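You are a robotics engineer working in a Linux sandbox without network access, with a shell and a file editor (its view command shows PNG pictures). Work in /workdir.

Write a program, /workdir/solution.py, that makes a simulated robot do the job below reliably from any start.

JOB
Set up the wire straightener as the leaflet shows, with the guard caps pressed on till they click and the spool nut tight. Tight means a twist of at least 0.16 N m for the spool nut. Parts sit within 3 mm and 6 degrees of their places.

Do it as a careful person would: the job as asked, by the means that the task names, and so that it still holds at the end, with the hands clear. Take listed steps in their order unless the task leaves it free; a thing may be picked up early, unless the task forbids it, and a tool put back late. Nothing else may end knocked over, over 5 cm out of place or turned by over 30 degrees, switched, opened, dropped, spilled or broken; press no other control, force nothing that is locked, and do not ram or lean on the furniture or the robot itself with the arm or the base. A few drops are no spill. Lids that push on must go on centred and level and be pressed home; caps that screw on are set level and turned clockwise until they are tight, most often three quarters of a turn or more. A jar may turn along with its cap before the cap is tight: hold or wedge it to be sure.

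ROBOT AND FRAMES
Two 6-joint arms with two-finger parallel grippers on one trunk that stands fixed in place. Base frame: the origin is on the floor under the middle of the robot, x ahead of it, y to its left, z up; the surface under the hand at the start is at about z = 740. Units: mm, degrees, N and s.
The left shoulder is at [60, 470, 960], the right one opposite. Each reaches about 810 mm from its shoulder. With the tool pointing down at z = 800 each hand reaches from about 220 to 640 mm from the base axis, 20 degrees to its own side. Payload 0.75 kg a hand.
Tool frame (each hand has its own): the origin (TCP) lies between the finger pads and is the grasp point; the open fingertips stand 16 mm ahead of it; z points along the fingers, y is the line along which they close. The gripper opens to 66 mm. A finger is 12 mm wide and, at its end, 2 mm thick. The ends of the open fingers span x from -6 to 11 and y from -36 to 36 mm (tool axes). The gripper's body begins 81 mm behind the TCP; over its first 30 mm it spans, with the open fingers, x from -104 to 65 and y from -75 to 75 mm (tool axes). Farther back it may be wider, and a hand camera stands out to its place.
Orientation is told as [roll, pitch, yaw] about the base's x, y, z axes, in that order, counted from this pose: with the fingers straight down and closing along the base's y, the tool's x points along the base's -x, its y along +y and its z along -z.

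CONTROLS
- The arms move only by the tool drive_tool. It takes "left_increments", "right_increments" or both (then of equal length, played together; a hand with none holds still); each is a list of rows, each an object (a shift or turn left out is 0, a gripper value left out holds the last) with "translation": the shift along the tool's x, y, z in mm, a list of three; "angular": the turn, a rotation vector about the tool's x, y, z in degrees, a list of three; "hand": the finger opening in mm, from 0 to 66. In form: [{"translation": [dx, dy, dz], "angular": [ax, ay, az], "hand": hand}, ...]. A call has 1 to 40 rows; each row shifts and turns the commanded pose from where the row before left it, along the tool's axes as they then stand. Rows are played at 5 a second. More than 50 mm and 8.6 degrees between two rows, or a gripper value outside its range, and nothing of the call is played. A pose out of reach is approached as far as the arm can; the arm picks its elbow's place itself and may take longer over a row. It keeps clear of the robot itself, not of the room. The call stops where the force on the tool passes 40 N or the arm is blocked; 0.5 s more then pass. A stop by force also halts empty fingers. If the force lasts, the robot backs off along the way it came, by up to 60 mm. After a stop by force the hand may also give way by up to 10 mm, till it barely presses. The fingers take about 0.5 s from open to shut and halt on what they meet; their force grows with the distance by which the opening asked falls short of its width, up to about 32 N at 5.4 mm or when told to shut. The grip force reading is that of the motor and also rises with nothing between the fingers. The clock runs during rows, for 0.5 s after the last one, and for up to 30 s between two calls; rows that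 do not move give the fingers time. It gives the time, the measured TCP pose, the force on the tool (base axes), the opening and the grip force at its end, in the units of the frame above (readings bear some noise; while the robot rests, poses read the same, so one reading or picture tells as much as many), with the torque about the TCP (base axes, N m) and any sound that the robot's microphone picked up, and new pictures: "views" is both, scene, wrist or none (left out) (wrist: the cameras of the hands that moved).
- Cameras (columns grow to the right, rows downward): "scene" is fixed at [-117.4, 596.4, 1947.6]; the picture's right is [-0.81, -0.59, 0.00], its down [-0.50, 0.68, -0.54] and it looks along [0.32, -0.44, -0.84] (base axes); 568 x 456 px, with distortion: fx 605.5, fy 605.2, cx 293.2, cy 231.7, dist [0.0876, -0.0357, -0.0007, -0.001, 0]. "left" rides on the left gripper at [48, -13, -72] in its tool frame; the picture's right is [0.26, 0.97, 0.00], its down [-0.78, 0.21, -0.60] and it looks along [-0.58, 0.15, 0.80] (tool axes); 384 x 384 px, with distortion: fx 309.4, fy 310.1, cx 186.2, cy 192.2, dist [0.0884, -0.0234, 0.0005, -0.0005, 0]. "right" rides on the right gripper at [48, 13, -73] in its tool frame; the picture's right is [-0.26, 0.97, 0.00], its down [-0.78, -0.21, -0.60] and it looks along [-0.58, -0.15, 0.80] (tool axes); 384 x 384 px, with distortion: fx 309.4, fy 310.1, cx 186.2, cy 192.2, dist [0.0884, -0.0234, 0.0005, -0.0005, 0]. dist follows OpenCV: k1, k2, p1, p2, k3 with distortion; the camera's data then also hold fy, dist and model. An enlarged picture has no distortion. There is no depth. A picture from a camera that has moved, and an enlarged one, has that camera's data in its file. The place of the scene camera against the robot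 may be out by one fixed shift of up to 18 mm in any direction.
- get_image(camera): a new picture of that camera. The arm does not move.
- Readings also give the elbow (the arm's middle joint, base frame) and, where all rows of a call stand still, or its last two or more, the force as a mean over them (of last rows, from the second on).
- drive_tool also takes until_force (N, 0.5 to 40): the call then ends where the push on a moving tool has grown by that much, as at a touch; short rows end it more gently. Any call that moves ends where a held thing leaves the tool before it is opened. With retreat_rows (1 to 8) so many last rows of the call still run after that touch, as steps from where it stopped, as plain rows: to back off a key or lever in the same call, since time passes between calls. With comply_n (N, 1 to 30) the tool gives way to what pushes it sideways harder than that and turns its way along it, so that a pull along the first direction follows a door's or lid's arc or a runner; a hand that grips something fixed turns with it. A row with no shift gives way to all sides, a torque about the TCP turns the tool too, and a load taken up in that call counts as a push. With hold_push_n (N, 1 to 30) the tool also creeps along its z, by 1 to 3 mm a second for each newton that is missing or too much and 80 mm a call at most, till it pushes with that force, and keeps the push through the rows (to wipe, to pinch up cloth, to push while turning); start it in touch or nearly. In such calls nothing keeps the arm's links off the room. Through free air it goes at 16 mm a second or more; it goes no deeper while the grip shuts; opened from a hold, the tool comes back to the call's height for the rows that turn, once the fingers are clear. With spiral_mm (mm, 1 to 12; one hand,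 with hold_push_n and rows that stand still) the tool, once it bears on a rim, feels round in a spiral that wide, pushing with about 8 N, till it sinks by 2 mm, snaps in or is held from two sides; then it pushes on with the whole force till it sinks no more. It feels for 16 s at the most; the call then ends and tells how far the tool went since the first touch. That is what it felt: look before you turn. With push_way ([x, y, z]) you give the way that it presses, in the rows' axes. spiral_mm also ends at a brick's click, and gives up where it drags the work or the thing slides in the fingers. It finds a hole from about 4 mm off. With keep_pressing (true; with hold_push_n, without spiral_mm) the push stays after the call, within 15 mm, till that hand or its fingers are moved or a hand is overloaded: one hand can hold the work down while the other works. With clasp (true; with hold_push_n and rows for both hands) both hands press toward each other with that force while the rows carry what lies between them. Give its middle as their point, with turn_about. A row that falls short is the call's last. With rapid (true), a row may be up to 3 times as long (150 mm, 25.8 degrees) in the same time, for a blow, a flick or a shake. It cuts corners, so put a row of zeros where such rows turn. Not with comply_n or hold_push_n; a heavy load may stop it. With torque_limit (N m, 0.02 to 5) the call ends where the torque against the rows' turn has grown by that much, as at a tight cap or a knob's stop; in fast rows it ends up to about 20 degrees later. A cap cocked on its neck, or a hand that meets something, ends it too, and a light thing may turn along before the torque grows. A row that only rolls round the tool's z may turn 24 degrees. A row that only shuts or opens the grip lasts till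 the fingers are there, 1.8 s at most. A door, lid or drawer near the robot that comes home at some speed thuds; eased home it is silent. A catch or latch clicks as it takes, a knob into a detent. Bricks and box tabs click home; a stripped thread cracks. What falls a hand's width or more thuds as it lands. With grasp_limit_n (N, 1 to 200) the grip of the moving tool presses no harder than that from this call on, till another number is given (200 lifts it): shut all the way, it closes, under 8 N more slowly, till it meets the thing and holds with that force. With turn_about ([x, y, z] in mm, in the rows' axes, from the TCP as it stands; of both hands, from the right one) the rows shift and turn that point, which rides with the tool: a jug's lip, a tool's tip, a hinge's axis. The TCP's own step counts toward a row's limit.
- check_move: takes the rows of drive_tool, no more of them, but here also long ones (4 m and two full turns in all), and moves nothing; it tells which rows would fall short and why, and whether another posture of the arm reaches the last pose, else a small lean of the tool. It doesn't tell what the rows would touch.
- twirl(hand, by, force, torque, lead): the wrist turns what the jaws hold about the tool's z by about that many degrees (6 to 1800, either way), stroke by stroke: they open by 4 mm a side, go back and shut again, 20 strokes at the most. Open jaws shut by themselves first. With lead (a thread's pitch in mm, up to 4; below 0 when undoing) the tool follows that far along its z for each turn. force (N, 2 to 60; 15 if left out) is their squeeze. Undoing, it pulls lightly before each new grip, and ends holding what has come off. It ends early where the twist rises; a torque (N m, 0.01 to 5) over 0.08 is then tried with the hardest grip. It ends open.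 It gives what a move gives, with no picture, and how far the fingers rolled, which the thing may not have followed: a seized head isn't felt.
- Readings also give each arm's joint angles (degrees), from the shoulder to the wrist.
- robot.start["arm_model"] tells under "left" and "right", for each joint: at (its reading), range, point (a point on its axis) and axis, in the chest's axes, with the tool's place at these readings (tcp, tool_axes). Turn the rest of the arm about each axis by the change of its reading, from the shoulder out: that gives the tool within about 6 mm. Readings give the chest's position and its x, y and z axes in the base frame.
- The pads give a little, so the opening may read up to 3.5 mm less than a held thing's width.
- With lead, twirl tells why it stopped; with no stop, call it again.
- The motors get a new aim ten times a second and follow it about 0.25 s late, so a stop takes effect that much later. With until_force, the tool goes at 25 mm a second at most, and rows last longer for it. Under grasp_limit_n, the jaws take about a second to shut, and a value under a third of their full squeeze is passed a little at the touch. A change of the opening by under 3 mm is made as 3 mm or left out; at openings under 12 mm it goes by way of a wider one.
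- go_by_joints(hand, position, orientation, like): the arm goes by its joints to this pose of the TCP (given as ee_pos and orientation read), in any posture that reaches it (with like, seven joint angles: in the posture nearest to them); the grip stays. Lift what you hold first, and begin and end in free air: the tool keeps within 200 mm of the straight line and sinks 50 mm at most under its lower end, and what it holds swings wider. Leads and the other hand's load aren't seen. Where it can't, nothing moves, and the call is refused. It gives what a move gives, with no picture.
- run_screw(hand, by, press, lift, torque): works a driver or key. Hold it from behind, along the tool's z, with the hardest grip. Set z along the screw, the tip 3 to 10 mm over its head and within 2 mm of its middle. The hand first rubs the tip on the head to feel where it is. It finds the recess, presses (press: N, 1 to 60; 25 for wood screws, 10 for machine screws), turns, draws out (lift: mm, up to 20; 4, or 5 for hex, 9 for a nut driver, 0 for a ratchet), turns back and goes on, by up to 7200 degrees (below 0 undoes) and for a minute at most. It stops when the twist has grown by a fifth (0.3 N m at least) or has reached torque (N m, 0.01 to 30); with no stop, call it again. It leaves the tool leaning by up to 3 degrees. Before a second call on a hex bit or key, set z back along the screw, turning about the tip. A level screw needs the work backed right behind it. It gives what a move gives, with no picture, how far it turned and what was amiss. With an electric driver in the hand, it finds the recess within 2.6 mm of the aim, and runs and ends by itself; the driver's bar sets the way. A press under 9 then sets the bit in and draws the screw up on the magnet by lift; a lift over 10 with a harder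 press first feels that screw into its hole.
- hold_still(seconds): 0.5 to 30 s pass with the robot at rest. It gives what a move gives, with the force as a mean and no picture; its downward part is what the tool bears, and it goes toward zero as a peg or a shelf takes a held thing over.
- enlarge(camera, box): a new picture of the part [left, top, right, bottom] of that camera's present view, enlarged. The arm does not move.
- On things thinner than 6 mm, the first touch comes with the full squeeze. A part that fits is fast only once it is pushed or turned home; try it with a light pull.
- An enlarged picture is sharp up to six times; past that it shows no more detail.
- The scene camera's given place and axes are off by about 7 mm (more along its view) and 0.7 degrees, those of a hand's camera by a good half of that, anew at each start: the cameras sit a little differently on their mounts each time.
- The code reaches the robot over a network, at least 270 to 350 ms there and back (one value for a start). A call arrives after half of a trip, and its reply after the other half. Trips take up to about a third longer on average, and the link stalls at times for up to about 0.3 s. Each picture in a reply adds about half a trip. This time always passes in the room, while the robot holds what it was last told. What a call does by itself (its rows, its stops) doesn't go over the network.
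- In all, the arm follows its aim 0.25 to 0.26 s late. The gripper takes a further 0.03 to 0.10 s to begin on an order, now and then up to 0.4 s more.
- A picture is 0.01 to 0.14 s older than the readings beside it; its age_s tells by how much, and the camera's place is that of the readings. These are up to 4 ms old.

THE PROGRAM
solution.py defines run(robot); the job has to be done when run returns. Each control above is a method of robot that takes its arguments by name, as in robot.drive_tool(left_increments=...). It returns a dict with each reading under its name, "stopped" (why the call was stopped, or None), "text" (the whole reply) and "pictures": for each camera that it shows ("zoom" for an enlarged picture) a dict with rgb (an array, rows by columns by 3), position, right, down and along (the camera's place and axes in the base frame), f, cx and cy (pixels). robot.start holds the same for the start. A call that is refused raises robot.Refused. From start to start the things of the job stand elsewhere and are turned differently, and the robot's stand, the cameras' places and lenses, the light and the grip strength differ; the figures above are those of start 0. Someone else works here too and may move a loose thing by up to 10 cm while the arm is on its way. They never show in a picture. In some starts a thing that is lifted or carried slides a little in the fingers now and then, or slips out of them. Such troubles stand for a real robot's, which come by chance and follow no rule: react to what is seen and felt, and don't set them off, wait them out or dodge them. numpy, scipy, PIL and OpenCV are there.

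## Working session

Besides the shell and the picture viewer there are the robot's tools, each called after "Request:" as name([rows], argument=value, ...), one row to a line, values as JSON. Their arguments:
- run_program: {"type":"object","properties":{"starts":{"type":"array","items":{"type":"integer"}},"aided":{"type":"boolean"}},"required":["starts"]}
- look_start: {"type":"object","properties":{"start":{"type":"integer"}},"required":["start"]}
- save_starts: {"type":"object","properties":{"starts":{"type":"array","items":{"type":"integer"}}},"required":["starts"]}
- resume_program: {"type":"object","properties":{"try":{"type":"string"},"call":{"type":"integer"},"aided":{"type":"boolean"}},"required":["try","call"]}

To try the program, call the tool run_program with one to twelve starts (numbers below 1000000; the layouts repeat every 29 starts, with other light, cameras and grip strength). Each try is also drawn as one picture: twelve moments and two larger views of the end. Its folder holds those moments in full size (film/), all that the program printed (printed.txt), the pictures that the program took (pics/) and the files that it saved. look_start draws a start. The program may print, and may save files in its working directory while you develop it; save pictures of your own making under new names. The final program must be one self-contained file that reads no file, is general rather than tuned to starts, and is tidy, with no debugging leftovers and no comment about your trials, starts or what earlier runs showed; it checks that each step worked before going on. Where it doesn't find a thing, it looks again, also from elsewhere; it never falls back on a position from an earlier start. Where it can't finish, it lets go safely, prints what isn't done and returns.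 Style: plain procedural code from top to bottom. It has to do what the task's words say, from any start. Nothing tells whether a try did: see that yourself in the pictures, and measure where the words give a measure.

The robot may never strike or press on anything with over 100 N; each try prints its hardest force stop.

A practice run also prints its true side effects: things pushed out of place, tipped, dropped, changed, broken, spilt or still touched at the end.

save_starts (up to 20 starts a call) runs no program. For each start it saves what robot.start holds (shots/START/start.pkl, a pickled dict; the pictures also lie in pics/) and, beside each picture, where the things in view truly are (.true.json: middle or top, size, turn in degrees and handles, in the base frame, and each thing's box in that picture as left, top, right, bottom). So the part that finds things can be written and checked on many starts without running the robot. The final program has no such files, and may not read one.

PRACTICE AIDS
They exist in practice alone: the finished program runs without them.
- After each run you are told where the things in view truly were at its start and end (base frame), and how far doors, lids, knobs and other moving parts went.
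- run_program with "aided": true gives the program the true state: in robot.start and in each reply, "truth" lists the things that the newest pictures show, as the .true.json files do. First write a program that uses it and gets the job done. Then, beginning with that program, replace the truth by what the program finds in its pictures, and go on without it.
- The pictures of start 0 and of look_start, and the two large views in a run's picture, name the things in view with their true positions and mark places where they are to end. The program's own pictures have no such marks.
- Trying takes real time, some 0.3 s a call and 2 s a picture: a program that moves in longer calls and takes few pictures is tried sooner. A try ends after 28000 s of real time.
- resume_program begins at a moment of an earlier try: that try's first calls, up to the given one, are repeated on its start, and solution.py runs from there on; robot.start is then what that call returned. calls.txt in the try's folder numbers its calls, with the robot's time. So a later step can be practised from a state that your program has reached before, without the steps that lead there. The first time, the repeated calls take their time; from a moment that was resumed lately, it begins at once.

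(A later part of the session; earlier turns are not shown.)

View /workdir/tmp/a.png

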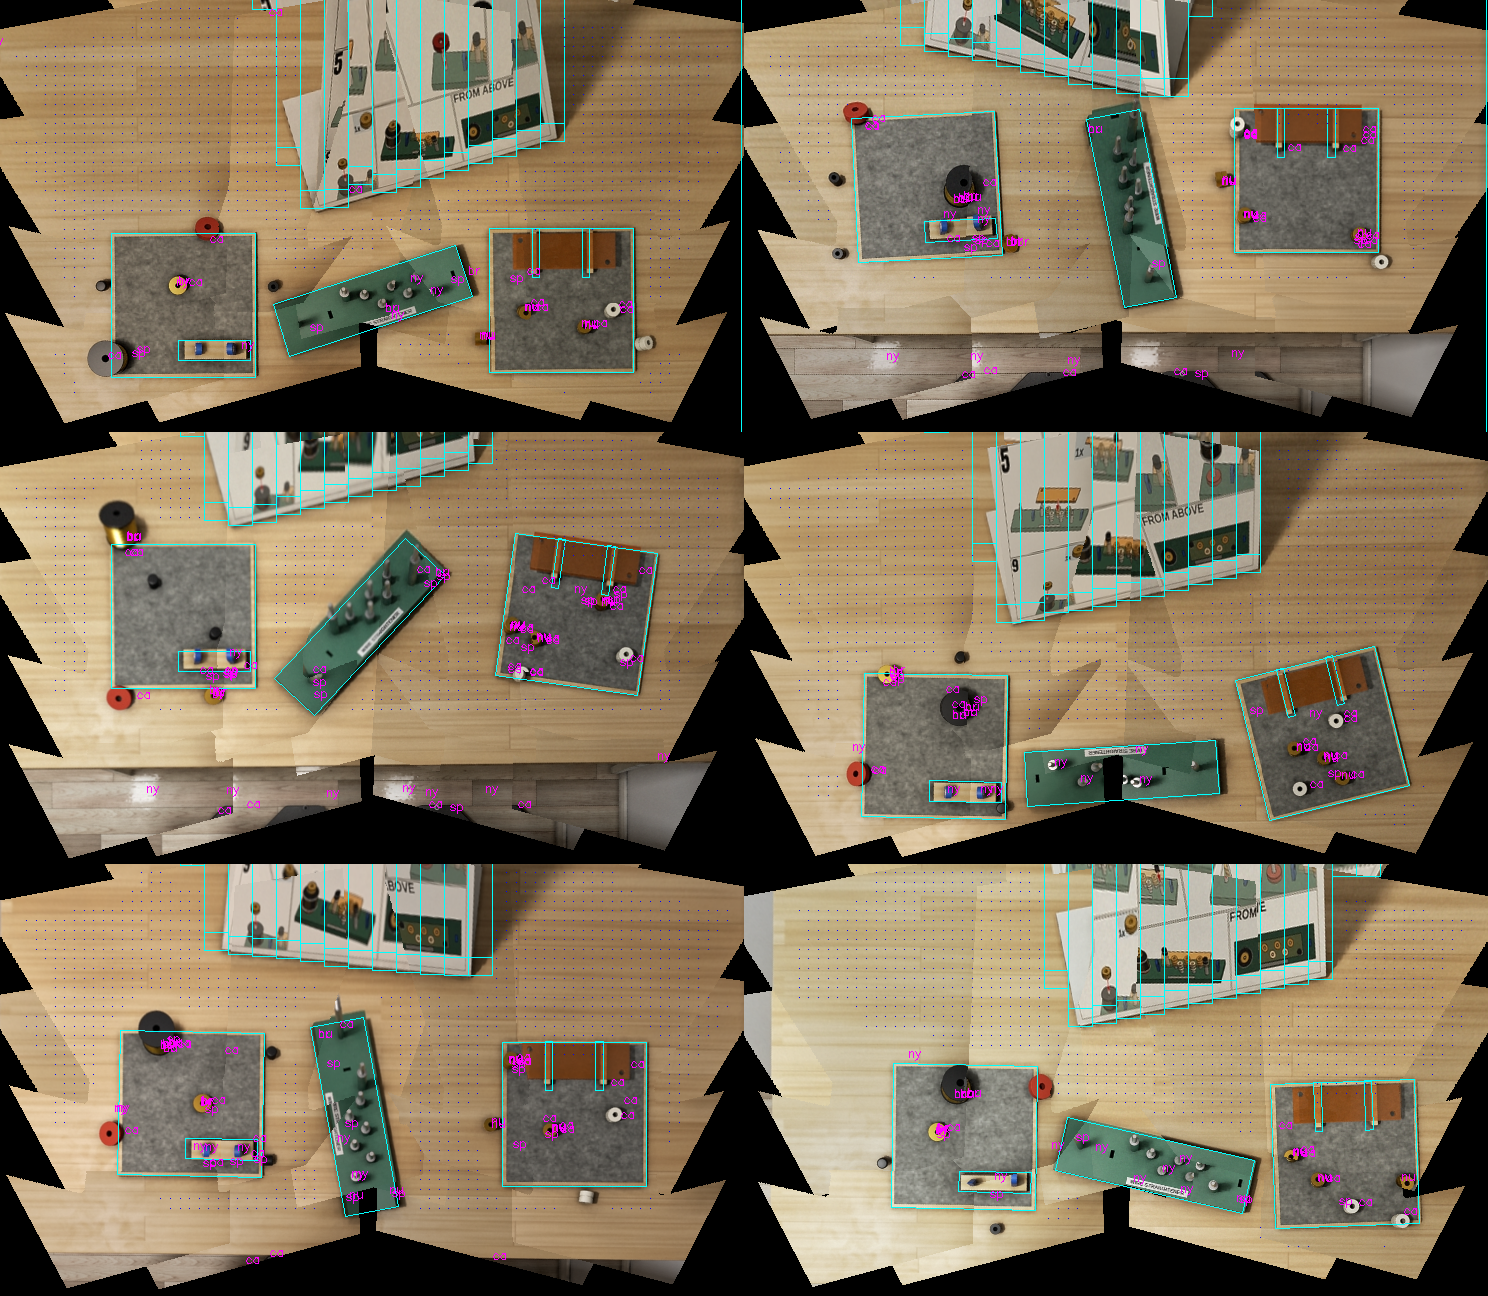

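```bash
cd /workdir; ls; cat build.sh; cat py; wc -l src/*; cat src/a_geom.py src/b_vision.py
```

```text
__pycache__
build.sh
dev
pics
py
runs
shots
solution.py
src
start0
tmp
tools_m.py
#!/bin/bash
# usage: build.sh [main file]
cd /workdir; cat src/[a-w]_*.py ${1:-src/x_main.py} src/y_dev.py > solution.py; cp solution.py dev/sol.py; python -m pyflakes solution.py 2>/dev/null; python -m py_compile solution.py
#!/bin/bash
cd /workdir; rm -f tmp/a.png; PYTHONPATH=$PYTHONPATH:/workdir/dev exec python "$@"
   85 src/a_geom.py
  221 src/b_vision.py
  113 src/c_models.py
  184 src/d_arm.py
  157 src/e_calib.py
  182 src/f_survey.py
   48 src/y_dev.py
  990 total
"""Sets up the wire straightener: guides, rollers, guard, caps, brake ring, spool and nut.

Units are mm, N and radians. A pose is a 4 x 4 matrix in the robot's base frame unless told otherwise.
"""
import cv2
import numpy as np
from scipy.optimize import least_squares
from scipy.spatial import ConvexHull
from scipy.spatial.transform import Rotation

DEG = np.pi / 180
UP = np.array([0.0, 0.0, 1.0])
TABLE, BOARD, PLATE = 740.0, 749.0, 758.0

ARMS = {}
SCENE = {}


# ---------------------------------------------------------------- geometry

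def unit(v):
    v = np.asarray(v, float)
    return v / (np.linalg.norm(v, axis=-1, keepdims=True) + 1e-12)


def frame(rot=np.eye(3), pos=(0, 0, 0)):
    pos = np.asarray(pos, float)
    out = np.zeros(np.broadcast_shapes(rot.shape[:-2], pos.shape[:-1]) + (4, 4))
    out[..., :3, :3], out[..., :3, 3], out[..., 3, 3] = rot, pos, 1
    return out


def shift(x, y, z):
    return frame(pos=(x, y, z))


def spin(axis, angle):
    """Poses that turn about the x, y or z axis (0, 1, 2) by one angle or an array of them."""
    out = np.zeros(np.shape(angle) + (4, 4))
    i, j = (axis + 1) % 3, (axis + 2) % 3
    out[..., axis, axis] = out[..., 3, 3] = 1
    out[..., i, i] = out[..., j, j] = np.cos(angle)
    out[..., j, i], out[..., i, j] = np.sin(angle), -np.sin(angle)
    return out


def turn(vec):
    return cv2.Rodrigues(np.asarray(vec, float))[0]


def inv(pose):
    return np.linalg.inv(pose)


def carry(pose, pts):
    return np.asarray(pts, float) @ pose[:3, :3].T + pose[:3, 3]


def nudge(pose, step):
    """The pose after a shift and a rotation vector along its own axes."""
    return pose @ frame(turn(step[3:]), step[:3])


def gap(a, b):
    """The step that nudges pose a to pose b."""
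    rel = inv(a) @ b
    return np.r_[rel[:3, 3], Rotation.from_matrix(rel[:3, :3]).as_rotvec()]


def heading(vec):
    return np.arctan2(vec[..., 1], vec[..., 0])


def slant(pose):
    """The angle between a pose's z axis and the vertical."""
    return np.arccos(np.clip(pose[..., 2, 2], -1, 1))


def flat_pose(x, y, z, yaw):
    return shift(x, y, z) @ spin(2, yaw)


def hand_pose(yaw, tilt):
    """The tool at the origin, fingers down and tilted toward the yaw's direction."""
    return spin(2, yaw) @ spin(1, np.pi - tilt)


# ---------------------------------------------------------------- fitting edge models to pictures
# A model is a function of the eye's place in the model's frame. It gives the edges seen from there, a row for each:
# point (3), direction (3), outward direction (3), colour of the inside against the outside (3, zero for any), weight.

ANY = (0, 0, 0)


def edge_rows(pts, along, outward, tint, weight=1.0):
    n = len(pts)
    return np.hstack([pts] + [np.broadcast_to(v, (n, 3)) for v in (along, outward, tint)] + [np.full((n, 1), weight)])


def line_edge(a, b, outward, tint, step, weight=1.0):
    a, b = np.array(a, float), np.array(b, float)
    n = max(2, int(np.linalg.norm(b - a) / step))
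    return edge_rows(a + np.outer((np.arange(n) + 0.5) / n, b - a), unit(b - a), outward, tint, weight)


def circle_edge(centre, radius, n, tint, weight=1.0):
    phi = (np.arange(n) + 0.5) * 2 * np.pi / n
    out = np.c_[np.cos(phi), np.sin(phi), np.zeros(n)]
    return edge_rows(centre + radius * out, np.c_[-out[:, 1], out[:, 0], out[:, 2]], out, tint, weight)


def box_edges(x, y, z, hx, hy, tint, step):
    return [line_edge((x + (a - b) * hx, y + (b + a) * hy, z), (x + (a + b) * hx, y + (b - a) * hy, z), (a, b, 0), tint, step)
            for a, b in ((1, 0), (-1, 0), (0, 1), (0, -1))]


def hidden(pts, eye, drums):
    """Which points the upright drums (x, y, radius, foot, top) hide from the eye."""
    out = np.zeros(len(pts), bool)
    ray = eye - pts
    rise = np.where(np.abs(ray[:, 2]) < 1e-6, 1e-6, ray[:, 2])
    level = (ray[:, :2] ** 2).sum(1) + 1e-9
    for x, y, radius, foot, top in drums:
        a, b = (foot - pts[:, 2]) / rise, (top - pts[:, 2]) / rise
        low, high = np.maximum(np.minimum(a, b), 0), np.minimum(np.maximum(a, b), 1)
        rel = pts[:, :2] - (x, y)
        nearest = np.clip(-(rel * ray[:, :2]).sum(1) / level, low, high)
        out |= (high > low) & (((rel + nearest[:, None] * ray[:, :2]) ** 2).sum(1) < radius ** 2)
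    return out


def lathe_edges(profile, creases, eye, n=64):
    """Edges of a turned part. Its profile (radius, height) runs from the lower bore out, up and in."""
    profile = np.array(profile, float)
    run = np.diff(profile, axis=0)
    face = unit(np.c_[run[:, 1], -run[:, 0]])
    walls = [(a, b) for a, b in zip(profile, profile[1:]) if b[1] - a[1] > 2]
    rows = []
    for j, (radius, z) in enumerate(profile):
        bore = j in (0, len(run))
        ring = circle_edge((0, 0, z), radius, n // 2 if bore else n, (-1, -1, -1) if bore else ANY)
        ray = unit(eye - ring[:, :3])
        ray = np.c_[(ray * ring[:, 6:9]).sum(1), ray[:, 2]]
        before, after = face[max(j - 1, 0)], face[min(j, len(run) - 1)]
        front = np.c_[ray @ before > 0, ray @ after > 0]
        if bore:
            rows.append(ring[(ray @ before > 0.15) & (radius > 0)])
        elif before[0] * after[1] > before[1] * after[0]:
            out = unit(before + after)
            ring[:, 6:9] = ring[:, 6:9] * out[0] + (0, 0, out[1])
            rows.append(ring[front.sum(1) == 1])
            if j in creases:
                ring[:, 12] = 0.4
                rows.append(ring[front.all(1)])
    far = np.hypot(eye[0], eye[1])
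    for a, b in walls:
        for sign in (1, -1) if far > a[0] + 1 else ():
            phi = heading(eye) + sign * np.arccos(a[0] / far)
            out = np.array([np.cos(phi), np.sin(phi), 0])
            rows.append(line_edge(out * a[0] + UP * a[1], out * b[0] + UP * b[1], out, ANY, 8 * profile[:, 0].max() / n))
    rows = np.vstack(rows)
    return rows[~hidden(rows[:, :3], eye, [(0, 0, min(a[0], b[0]) - 0.15, a[1] + 0.05, b[1] - 0.05) for a, b in walls])]


def prism_edges(outline, half, eye, step):
    """Edges of a plate with a convex outline (anticlockwise in x, y) between z = -half and half."""
    outline = np.c_[outline, np.zeros(len(outline))]
    ahead = np.roll(outline, -1, 0)
    face = unit(np.cross(ahead - outline, UP))
    front = ((eye - outline) * face).sum(1) > 0
    rows = []
    for k, (a, b, out) in enumerate(zip(outline, ahead, face)):
        for sign in (1, -1):
            shown = eye[2] * sign > half
            if shown or front[k]:
                rows.append(line_edge(a + sign * half * UP, b + sign * half * UP, out + sign * UP, ANY, step, 0.3 if shown and front[k] else 1))
        if front[k] != front[k - 1]:
            rows.append(line_edge(a - half * UP, a + half * UP, out + face[k - 1], ANY, step))
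    return rows


def picture(rgb, f, centre, camera):
    """A picture made ready for fitting; "free" marks the pixels that nothing near the camera covers."""
    img = np.float32(rgb)
    soft = cv2.GaussianBlur(img, (0, 0), 1.0)
    return {"rgb": img, "f": f, "c": np.array(centre, float), "camera": camera, "free": np.ones(img.shape[:2], np.uint8),
            "gain": 100 / (cv2.GaussianBlur(img.mean(2), (0, 0), 5) + 12),
            "gx": cv2.Sobel(soft, -1, 1, 0, scale=1 / 8), "gy": cv2.Sobel(soft, -1, 0, 1, scale=1 / 8)}


def pixels(pic, pts):
    """The pixels of points given in the camera's frame."""
    return pts[..., :2] / np.maximum(pts[..., 2:], 1.0) * pic["f"] + pic["c"]


def project(pic, pts):
    return pixels(pic, carry(inv(pic["camera"]), pts))


def ground(pic, uv, height):
    """The points at this height that the pixels show."""
    uv = np.asarray(uv, float)
    ray = np.concatenate([(uv - pic["c"]) / pic["f"], np.ones(uv.shape[:-1] + (1,))], -1) @ pic["camera"][:3, :3].T
    eye = pic["camera"][:3, 3]
    return eye + ray * (height - eye[2]) / np.minimum(ray[..., 2:], -0.02)


def sample(img, uv):
    out = cv2.remap(img, np.float32(uv).reshape(-1, uv.shape[-2], 2), None, cv2.INTER_LINEAR, borderMode=cv2.BORDER_REPLICATE)
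    return out.reshape(uv.shape[:-1] + img.shape[2:])


def in_view(pic, uv):
    keep = (uv > 3).all(-1) & (uv < np.array(pic["free"].shape[::-1]) - 4).all(-1)
    keep[keep] = pic["free"][uv[keep, 1].astype(int), uv[keep, 0].astype(int)] > 0
    return keep


def cover(pic, pts, margin):
    """Marks the pixels within the outline of these points as covered."""
    hull = cv2.convexHull(np.int32(np.clip(project(pic, pts), -9000, 9000)))
    cv2.fillConvexPoly(pic["free"], hull, 0)
    cv2.polylines(pic["free"], [hull], True, 0, 2 * int(margin) + 1)


def view_edges(pic, seen, rows):
    """For a model at the pose "seen" in the camera's frame: which edges are in view, their pixels, their normals."""
    pts = carry(seen, rows[:, :3])
    uv = pixels(pic, pts)
    normal = unit(pixels(pic, pts + 0.1 * rows[:, 3:6] @ seen[:3, :3].T) - uv)[:, ::-1] * (1, -1)
    side = ((pixels(pic, pts + 0.1 * rows[:, 6:9] @ seen[:3, :3].T) - uv) * normal).sum(1)
    return (pts[:, 2] > 20) & in_view(pic, uv), uv, normal * np.where(side < 0, -1, 1)[:, None]


def edge_strength(pic, uv, normal, tint):
    """The contrast across each edge, at pixels uv (edges by places by 2)."""
    step = -(sample(pic["gx"], uv) * normal[:, None, :1] + sample(pic["gy"], uv) * normal[:, None, 1:])
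    signed = np.maximum((step * unit(tint)[:, None]).sum(2), 0)
    return np.where(np.abs(tint).sum(1)[:, None] > 0, signed, np.linalg.norm(step, axis=2))


def match(pic, model, pose, reach):
    """For each edge in view: the offset to the picture's edge, its weight, the trust in it, its slope with the pose."""
    seen = inv(pic["camera"]) @ pose
    rows = model(inv(seen)[:3, 3])
    keep, uv, normal = view_edges(pic, seen, rows)
    if not keep.any():
        return np.zeros((0, 9))
    rows, uv, normal = rows[keep], uv[keep], normal[keep]
    steps = np.arange(-np.ceil(2 * reach + 1), np.ceil(2 * reach + 1) + 0.1, 0.5)
    power = edge_strength(pic, uv[:, None] + steps[:, None] * normal[:, None], normal, rows[:, 9:12]) * sample(pic["gain"], uv[:, None])
    mid = power[:, 1:-1]
    worth = (mid >= power[:, :-2]) * (mid > power[:, 2:]) * mid / (mid + 8) * np.exp(-0.5 * (steps[1:-1] / (1.3 * reach)) ** 2)
    i, k = np.arange(len(rows)), worth.argmax(1) + 1
    wide = cv2.blur(np.float32(power), (3, 1))
    a, b, c = wide[i, k - 1], wide[i, k], wide[i, k + 1]
    offset = steps[k] + 0.5 * np.clip(0.5 * (a - c) / np.minimum(a - 2 * b + c, -1e-6), -1, 1)
    trust = (worth.max(1) > 0) * power[i, k] ** 2 / (power[i, k] ** 2 + 6)
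    pts = carry(seen, rows[:, :3])
    slope = np.c_[normal, -(normal * pts[:, :2]).sum(1) / pts[:, 2]] * pic["f"] / pts[:, 2:] @ seen[:3, :3]
    return np.c_[offset, rows[:, 12], trust, slope, np.cross(rows[:, :3], slope)]


def fit(views, pose, spread, reach, prior=None):
    """Fits one pose to (picture, model) pairs. Spread tells how far it may stray from the prior, along its own axes."""
    prior = pose if prior is None else prior
    stiff = np.diag(1 / np.asarray(spread, float) ** 2)
    for radius in [r for r in (16, 11, 8, 5.5, 4, 2.8, 2) if r < reach] + [1.5, 1.5]:
        found = np.vstack([match(pic, model, pose, radius) for pic, model in views])
        if len(found) < 12:
            return {"pose": prior, "score": 0.0, "count": 0, "info": np.zeros((6, 6))}
        offset, weight, trust, slope = found[:, 0], found[:, 1], found[:, 2], found[:, 3:]
        step = np.zeros(6)
        for width in (1.0, 0.7, 0.5, 0.45):
            pull = slope.T * trust * weight / (1 + ((offset - slope @ step) / (width * radius)) ** 2) ** 2 / (0.5 * radius) ** 2
            step = np.linalg.solve(pull @ slope + stiff, pull @ offset + stiff @ gap(pose, prior))
        pose = nudge(pose, step)
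    good = trust * np.exp(-0.5 * ((offset - slope @ step) / 1.2) ** 2)
    return {"pose": pose, "score": good @ weight / weight.sum(), "count": good.sum(), "info": pull @ slope}


def seek(pic, model, pose, reach, twists=(0,), scales=(1,)):
    """Slides, twists and scales a model over the picture to where its edges fit best."""
    seen = inv(pic["camera"]) @ pose
    rows = model(inv(seen)[:3, 3])
    keep = view_edges(pic, seen, rows)[0]
    if keep.sum() < 12:
        return pose
    rows = rows[keep][::max(1, keep.sum() // 120)]
    pitch = max(1.5, reach / 14)
    blur = {k: cv2.GaussianBlur(pic[k] * (pic["gain"] * pic["free"])[..., None], (0, 0), pitch * 0.7) * pitch for k in ("gx", "gy")}
    line = np.arange(-np.ceil(reach / pitch), np.ceil(reach / pitch) + 1) * pitch
    shifts = np.stack(np.meshgrid(line, line), -1).reshape(-1, 2)
    mid = carry(seen, rows[:, :3].mean(0))
    best, most = seen, -1
    for twist in twists:
        for scale in scales:
            rot = turn(unit(mid) * twist * DEG)
            moved = frame(rot, mid / scale - rot @ mid) @ seen
            _, uv, normal = view_edges(pic, moved, rows)
            power = edge_strength(blur, uv[:, None] + shifts, normal, rows[:, 9:12])
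            total = rows[:, 12] @ (power / (power + 8)) * (1 - 0.1 * (shifts ** 2).sum(1) / reach ** 2)
            if total.max() > most:
                aim = unit(np.r_[pixels(pic, mid) + shifts[total.argmax()] - pic["c"], pic["f"]])
                best, most = frame(turn(np.cross(unit(mid), aim))) @ moved, total.max()
    return pic["camera"] @ best
```

```bash
cd /workdir; cat src/c_models.py src/d_arm.py
```

```text
# ---------------------------------------------------------------- the parts, the base and the hand
# Turned parts have their origin in the middle and z along the bore. A guide has it at its shoulder, x across its faces.
# The base has its origin in the middle of the plate's top, x away from the spindle and y away from the label.

ROLLER = [(4.2, -9), (10.6, -9), (11, -8.6), (11, -1.16), (10, 0), (11, 1.16), (11, 8.6), (10.6, 9), (4.2, 9)], (1, 3, 5, 7)
LATHES = {
    "brass roller": ROLLER,
    "nylon roller": ROLLER,
    "cap": ([(4, -8), (9, -8), (9, 5.6), (8.3, 7.3), (6.6, 8), (0, 8)], (1,)),
    "ring": ([(5.55, -5), (20, -5), (20, 5), (5.55, 5)], (1, 2)),
    "spool": ([(5.65, -17), (26.64, -17), (27, -16.64), (27, -14.25), (25.2, -14.25), (25.2, 14.25), (27, 14.25),
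               (27, 16.64), (26.64, 17), (5.65, 17)], (1, 8)),
    "nut": ([(4.3, -8), (8.5, -8), (8.5, -2.25), (14.2, -2.25), (14.2, 8), (4.3, 8)], (1, 3, 4)),
}
GUIDE_OUTLINE = [(9 * np.cos(a), 24 + 9 * np.sin(a)) for a in np.arange(0, 181, 15) * DEG] + [(-9, 0), (9, 0)]
SLOTS = [(-72, 0), (142.8, 0)]
BACK_PINS = [(-12, 10.5), (32, 10.5), (76, 10.5)]
FRONT_PINS = [(10, -10.5), (54, -10.5)]
POSTS = [(-40, 18), (104, -18)]
SPINDLE = (-125, 0)
# radius round the z axis, lowest and highest z, width in the grip, height of the grip
SIZES = {"brass roller": (11, -9, 9, 22, 0), "nylon roller": (11, -9, 9, 22, 0), "cap": (9, -8, 8, 18, 0), "ring": (20, -5, 5, 40, 0),
         "spool": (27, -17, 17, 54, 4), "nut": (14.2, -8, 8, 28.4, 3), "guide": (9, -11, 33, 18, 18), "guard": (88, -3, 3, 56, 0)}
EITHER_WAY_UP = ("brass roller", "nylon roller", "ring", "spool")
# x, y, radius of the shoulder, its height, radius of the tip, its height
PEGS = ([(*p, 7, 12.8, 2.9, 30.7) for p in BACK_PINS + FRONT_PINS] + [(*p, 7, 32.2, 2.4, 48.2) for p in POSTS]
        + [(*SPINDLE, 0, 0, 2.85, 59)])


def guide_edges(eye):
    order = [1, 2, 0]
    eye = eye[order]
    rows = prism_edges(GUIDE_OUTLINE, 4, eye, 1.3)
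    if abs(unit(eye)[2]) > 0.3:
        rows.append(circle_edge((0, 22, 4 * np.sign(eye[2])), 4.5, 24, (1, 0, 0)))
    rows = np.vstack(rows)
    rows[:, :9] = rows[:, :9].reshape(-1, 3, 3)[:, :, np.argsort(order)].reshape(-1, 9)
    return rows


def guard_edges(eye):
    rows = prism_edges([(84, 28), (-84, 28), (-84, -28), (84, -28)], 3, eye, 3)
    return np.vstack(rows + [circle_edge((72 * sign, -18 * sign, 3), 4.15, 24, ANY) for sign in (1, -1)])


def part_model(kind):
    if kind in LATHES:
        return lambda eye: lathe_edges(*LATHES[kind], eye)
    return guide_edges if kind == "guide" else guard_edges


def part_points(kind):
    """Points on the outside of a part that span it."""
    if kind in LATHES:
        return np.vstack([circle_edge((0, 0, z), r, 16, ANY)[:, :3] for r, z in LATHES[kind][0][1:-1]])
    if kind == "guard":
        return np.array([(x, y, z) for x in np.linspace(-84, 84, 9) for y in (-28, 28) for z in (-3, 3)])
    return np.array([(x, y, z) for x in (-4, 4) for y, z in GUIDE_OUTLINE] + [(x, y, -11) for x in (-2.5, 2.5) for y in (-6, 6)])


def base_edges(eye):
    steel = (1, 0.3, 0.5)
    rows = box_edges(0, 0, 0, 160, 45, (-1, 0.3, 0), 3)
    for side in rows:
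        if (eye - side[0, :3]) @ side[0, 6:9] > 0:
            side[:, 9:] = (0, 1, 1, 0.3)
    rows += box_edges(10, -36, 0, 50.2, 5.65, steel, 3)
    for x, y in SLOTS:
        rows += box_edges(x, y, 0, 2.75, 6.3, (0, -1, -1), 1.8)
    drums = list(SCENE["screens"])
    for x, y, wide, shoulder, narrow, tip in PEGS:
        rows.append(circle_edge((x, y, tip), narrow, 12, steel))
        drums.append((x, y, narrow + 2, shoulder, tip - 0.5))
        if wide:
            rows.append(circle_edge((x, y, shoulder), wide, 24, steel))
            drums.append((x, y, wide + 0.6, 0, shoulder - 0.5))
    rows = np.vstack(rows)
    return rows[~hidden(rows[:, :3], eye, drums)]


def finger_corners(opening, side, back):
    """The corners of one finger in the tool's frame, from its tip to z = back."""
    tip = np.array([(-2.2, 0, 16.3), (7.7, 0, 16.3), (7.7, 1.7, 16.3), (-2.2, 1.7, 16.3)])
    root = np.array([(-16.5, 3.9, -24), (15.6, 3.9, -24), (15.6, 19.7, -24), (-16.5, 11, -24)])
    return (np.vstack([tip, tip + (root - tip) * (16.3 - back) / 40.3]) + (0, opening / 2, 0)) * (1, side, 1)


def finger_model(opening):
    def edges(eye):
        rows = []
        for side in (1, -1):
            pts = finger_corners(opening, side, -24)
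            hull = ConvexHull((pts - eye)[:, :2] / (pts - eye)[:, 2:]).vertices
            for a, b in zip(hull, np.roll(hull, 1)):
                if min(a, b) < 4:
                    out = unit((pts[a] + pts[b]) / 2 - 0.7 * pts[:4].mean(0) - 0.3 * pts[4:].mean(0))
                    rows.append(line_edge(pts[a], pts[b], out, (-1, -1, -1), 1.4))
        return np.vstack(rows)
    return edges


def hand_points(opening):
    """Points on the fingers, the camera, the gripper's body and the wrist, in the tool's frame."""
    pts = []
    for side in (1, -1):
        for back in (16.3, 11, 5, -3, -12, -24, -40, -60):
            corners = finger_corners(opening, side, back)[4:]
            pts += [corners, (corners[2:3] + corners[3:]) / 2]
    for xs, half, z in (((30, 66), 32, -64), ((-25, 25), 75, -81), ((-104, -65), 45, -97), ((-135, -45, 60), 50, -150), ((-55, 55), 55, -210)):
        pts.append([(x, y, z) for x in xs for y in np.linspace(-half, half, 5)])
    return np.vstack(pts)


# ---------------------------------------------------------------- moving the arms
# Joint angles are counted about the axes z, y, y, z, y, z of the upright arm. The true angles are those read plus
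# the arm's "offset"; "bend" is what is left between the flange and the fingers.

UPPER_ARM, UPPER_LEAN, FOREARM, HAND = 305.85, 11.23 * DEG, 300.0, 199.8
JOINT_LOW = np.array([-170, -100, 41, -150, 12, -168]) * DEG
JOINT_HIGH = np.array([170, 67, 165, 150, 121, 168]) * DEG
CRUISE = 862.0


def flange_pose(arm, q):
    q = np.moveaxis(q, -1, 0)
    upper = shift(*arm["shoulder"]) @ spin(2, q[0]) @ spin(1, q[1] + UPPER_LEAN) @ shift(0, 0, UPPER_ARM)
    wrist = upper @ spin(1, q[2] - UPPER_LEAN) @ shift(0, 0, FOREARM)
    return wrist @ spin(2, q[3]) @ spin(1, q[4]) @ spin(2, q[5]) @ shift(0, 0, HAND)


def flange_angles(arm, pose):
    """The elbow-up joint angles for one pose or an array of them; out of reach, the elbow is straight."""
    wrist = pose[..., :3, 3] - HAND * pose[..., :3, 2] - arm["shoulder"]
    elbow = np.arccos(np.clip(((wrist ** 2).sum(-1) - UPPER_ARM ** 2 - FOREARM ** 2) / (2 * UPPER_ARM * FOREARM), -1, 1))
    upper = (np.arctan2(np.hypot(wrist[..., 0], wrist[..., 1]), wrist[..., 2])
             - np.arctan2(FOREARM * np.sin(elbow), UPPER_ARM + FOREARM * np.cos(elbow)))
    rest = spin(1, -upper - elbow) @ spin(2, -heading(wrist)) @ pose
    return np.stack([heading(wrist), upper - UPPER_LEAN, elbow + UPPER_LEAN, heading(rest[..., 2]), slant(rest),
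                     np.arctan2(rest[..., 2, 1], -rest[..., 2, 0])], -1)


def tool_pose(arm, q=None):
    """Where the fingers truly are at these joint readings, or at the present ones."""
    return flange_pose(arm, (arm["q"] if q is None else q) + arm["offset"]) @ arm["bend"]


def tool_angles(arm, pose):
    return flange_angles(arm, pose @ inv(arm["bend"])) - arm["offset"]


def reachable(arm, pose):
    q = tool_angles(arm, pose)
    return ((q > JOINT_LOW) & (q < JOINT_HIGH) & (q[..., 2:3] + arm["offset"][2] > JOINT_LOW[2])).all(-1)


def take_readings(reply):
    for hand, arm in ARMS.items():
        if hand + "_ee_pos" in reply:
            rot = Rotation.from_euler("xyz", reply[hand + "_orientation"], degrees=True).as_matrix()
            arm["read"] = frame(rot, reply[hand + "_ee_pos"]) @ spin(1, np.pi)
            arm["q"] = flange_angles(arm, arm["read"])
            arm["width"] = reply[hand + "_gripper_width"]
            arm["force"] = np.array(reply[hand + "_wrist_force"])


def call(control, **options):
    reply = getattr(SCENE["robot"], control)(**options)
    take_readings(reply)
    return reply


def joint_lag(arm, q, sense):
    """How far the command has to lead each joint: its sag, and its friction against the sense (-1 to 1) of its move."""
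    lever = UPPER_ARM * np.sin(q[1] + UPPER_LEAN) + FOREARM * np.sin(q[1] + q[2])
    friction = np.array([0.13, 0.35 + 0.0011 * lever, 0.22, 0.16, 0.2, 0.17])
    return arm["sag"] + (np.array([0, -0.0026 * lever, -0.4, 0, 0, 0]) + sense * friction) * DEG


def play(arm, commands, opening=None, **options):
    """Drives the arm through commanded poses. After a stop the command is only roughly known."""
    rows, reply = [], None
    for command in commands:
        step = gap(arm["command"], command)
        for left in range(int(max(np.linalg.norm(step[:3]) / 48, np.linalg.norm(step[3:]) / (8.3 * DEG))) + 1, 0, -1):
            step = gap(arm["command"], command) / left
            arm["command"] = nudge(arm["command"], step)
            rows.append({"translation": step[:3].tolist(), "angular": (step[3:] / DEG).tolist()})
            if opening is not None:
                rows[-1]["hand"] = float(np.clip(opening, 0, 66))
    for first in range(0, len(rows), 40):
        reply = call("drive_tool", **{arm["hand"] + "_increments": rows[first:first + 40]}, **options)
        if reply["stopped"]:
            lose_command(arm)
            break
    return reply


def lose_command(arm):
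    arm.update(command=arm["read"], known=False, sense=np.zeros(6))


def regain_command(arm):
    """Gives the arm an absolute command where it is, so that the steps that follow add up to known poses."""
    command = flange_pose(arm, arm["q"] + joint_lag(arm, arm["q"], 0))
    angles = Rotation.from_matrix((command @ spin(1, np.pi))[:3, :3]).as_euler("xyz", degrees=True)
    like = np.insert(arm["q"] / DEG * (arm["side"] * -1.0) ** np.array([1, 0, 0, 1, 0, 1]), 2, 0)
    call("go_by_joints", hand=arm["hand"], position=command[:3, 3].tolist(), orientation=angles.tolist(), like=like.tolist())
    arm.update(command=command, known=True, sense=np.zeros(6))


def follow(arm, path, opening=None, free=True, **options):
    """Leads the joints along a path of readings. In free air, what is left of the lag is learned from the result."""
    commands, last = [], arm["q"]
    for q in path:
        arm["sense"] = np.clip(arm["sense"] + (q - last) / (0.12 * DEG), -1, 1)
        commands.append(q + joint_lag(arm, q, arm["sense"]))
        last = q
    reply = play(arm, flange_pose(arm, np.array(commands)), opening, **options)
    if free and not reply["stopped"]:
        arm["sag"] = arm["sag"] + np.clip(0.6 * (last - arm["q"]), -0.6 * DEG, 0.6 * DEG)
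    return reply


def eased(n):
    """Fractions of a move, row by row, that start and end gently."""
    part = np.arange(1, n + 1) / n
    return (part + (1 - np.cos(np.pi * part)) / 2) / 2


def straight(arm, goal, pace=20, opening=None, **options):
    """Moves the fingers in a straight line, by about pace mm a row."""
    start = tool_pose(arm)
    step = gap(start, goal)
    n = int(max(np.linalg.norm(step[:3]) / pace, np.linalg.norm(step[3:]) / (5 * DEG))) + 1
    return follow(arm, tool_angles(arm, np.array([nudge(start, step * part) for part in eased(n)])), opening, **options)


def settle(arm, goal, within, tries=4):
    """Corrects the fingers' place until they are this near to the goal, level and in height."""
    for _ in range(tries):
        miss = goal[:3, 3] - tool_pose(arm)[:3, 3]
        if np.hypot(miss[0], miss[1]) < within[0] and abs(miss[2]) < within[1]:
            return
        straight(arm, goal)


def set_fingers(arm, opening, rows=1, **options):
    return play(arm, [arm["command"]] * rows, opening, **options)


def travel(arm, goal, opening=None):
    """Goes to a pose by the joints, with the fingers above everything on the table for the way across."""
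    start, end = arm["q"], tool_angles(arm, goal)
    here = tool_pose(arm)
    far = np.linalg.norm(goal[:2, 3] - here[:2, 3]) + 150 * np.linalg.norm(gap(here, goal)[3:])
    part = np.linspace(0, 1, 60)
    poses = tool_pose(arm, start + np.outer(part, end - start))
    floor = min(CRUISE, max(here[2, 3], goal[2, 3]) + far / 2)
    poses[:, 2, 3] = np.maximum(poses[:, 2, 3], floor)
    poses = np.concatenate([frame(here[:3, :3], np.linspace(here[:3, 3], poses[0, :3, 3], 15)), poses,
                            frame(goal[:3, :3], np.linspace(poses[-1, :3, 3], goal[:3, 3], 15))])
    path = np.array([within_reach(arm, pose) for pose in poses])
    path[:, 5] = np.unwrap(path[:, 5])
    path[0], path[-1] = start, end
    moves = np.diff(tool_pose(arm, path)[:, :3, 3], axis=0)
    length = np.r_[0, np.cumsum(np.maximum(np.linalg.norm(moves, axis=1) / 30, np.abs(np.diff(path, axis=0)).max(1) / (6 * DEG)) + 1e-6)]
    marks = eased(int(length[-1]) + 1) * length[-1]
    reply = follow(arm, np.stack([np.interp(marks, length, joint) for joint in path.T], -1), opening)
    if not arm["known"] and not reply["stopped"]:
        regain_command(arm)
        reply = straight(arm, goal)
    return not reply["stopped"]


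def within_reach(arm, pose):
    """The joint readings for a pose, drawn in toward the shoulder as far as the elbow needs."""
    inward = unit((arm["shoulder"] - pose[:3, 3]) * (1, 1, 0))
    q = tool_angles(arm, frame(pose[:3, :3], pose[:3, 3] + np.outer(np.arange(0, 120, 2), inward)))
    return q[np.argmax(q[:, 2] + min(0, arm["offset"][2]) > JOINT_LOW[2] - 3 * DEG)]


def snap(arm, middle=None, radius=None, fingers=True):
    """A picture from the hand's camera: all of its view, or enlarged round a ball. The fingers count as covered."""
    camera = tool_pose(arm) @ arm["mount"]
    box = [0, 0, 384, 384]
    if middle is not None:
        seen = carry(inv(camera), middle)
        half = np.clip(arm["f"] * radius / max(seen[2], 20), 32, 192)
        corner = np.clip(pixels(arm, seen) - half, 0, 384 - 2 * half)
        box = [int(v) for v in (*corner, *(np.floor(corner) + int(2 * half)))]
    zoom = call("enlarge", camera=arm["hand"], box=box)["pictures"]["zoom"]
    pic = picture(zoom["rgb"], zoom["f"], (zoom["cx"], zoom["cy"]), camera)
    for side in (1, -1) if fingers else ():
        cover(pic, carry(tool_pose(arm), finger_corners(arm["width"], side, -48)), 1 + pic["f"] / 150)
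    return pic
```

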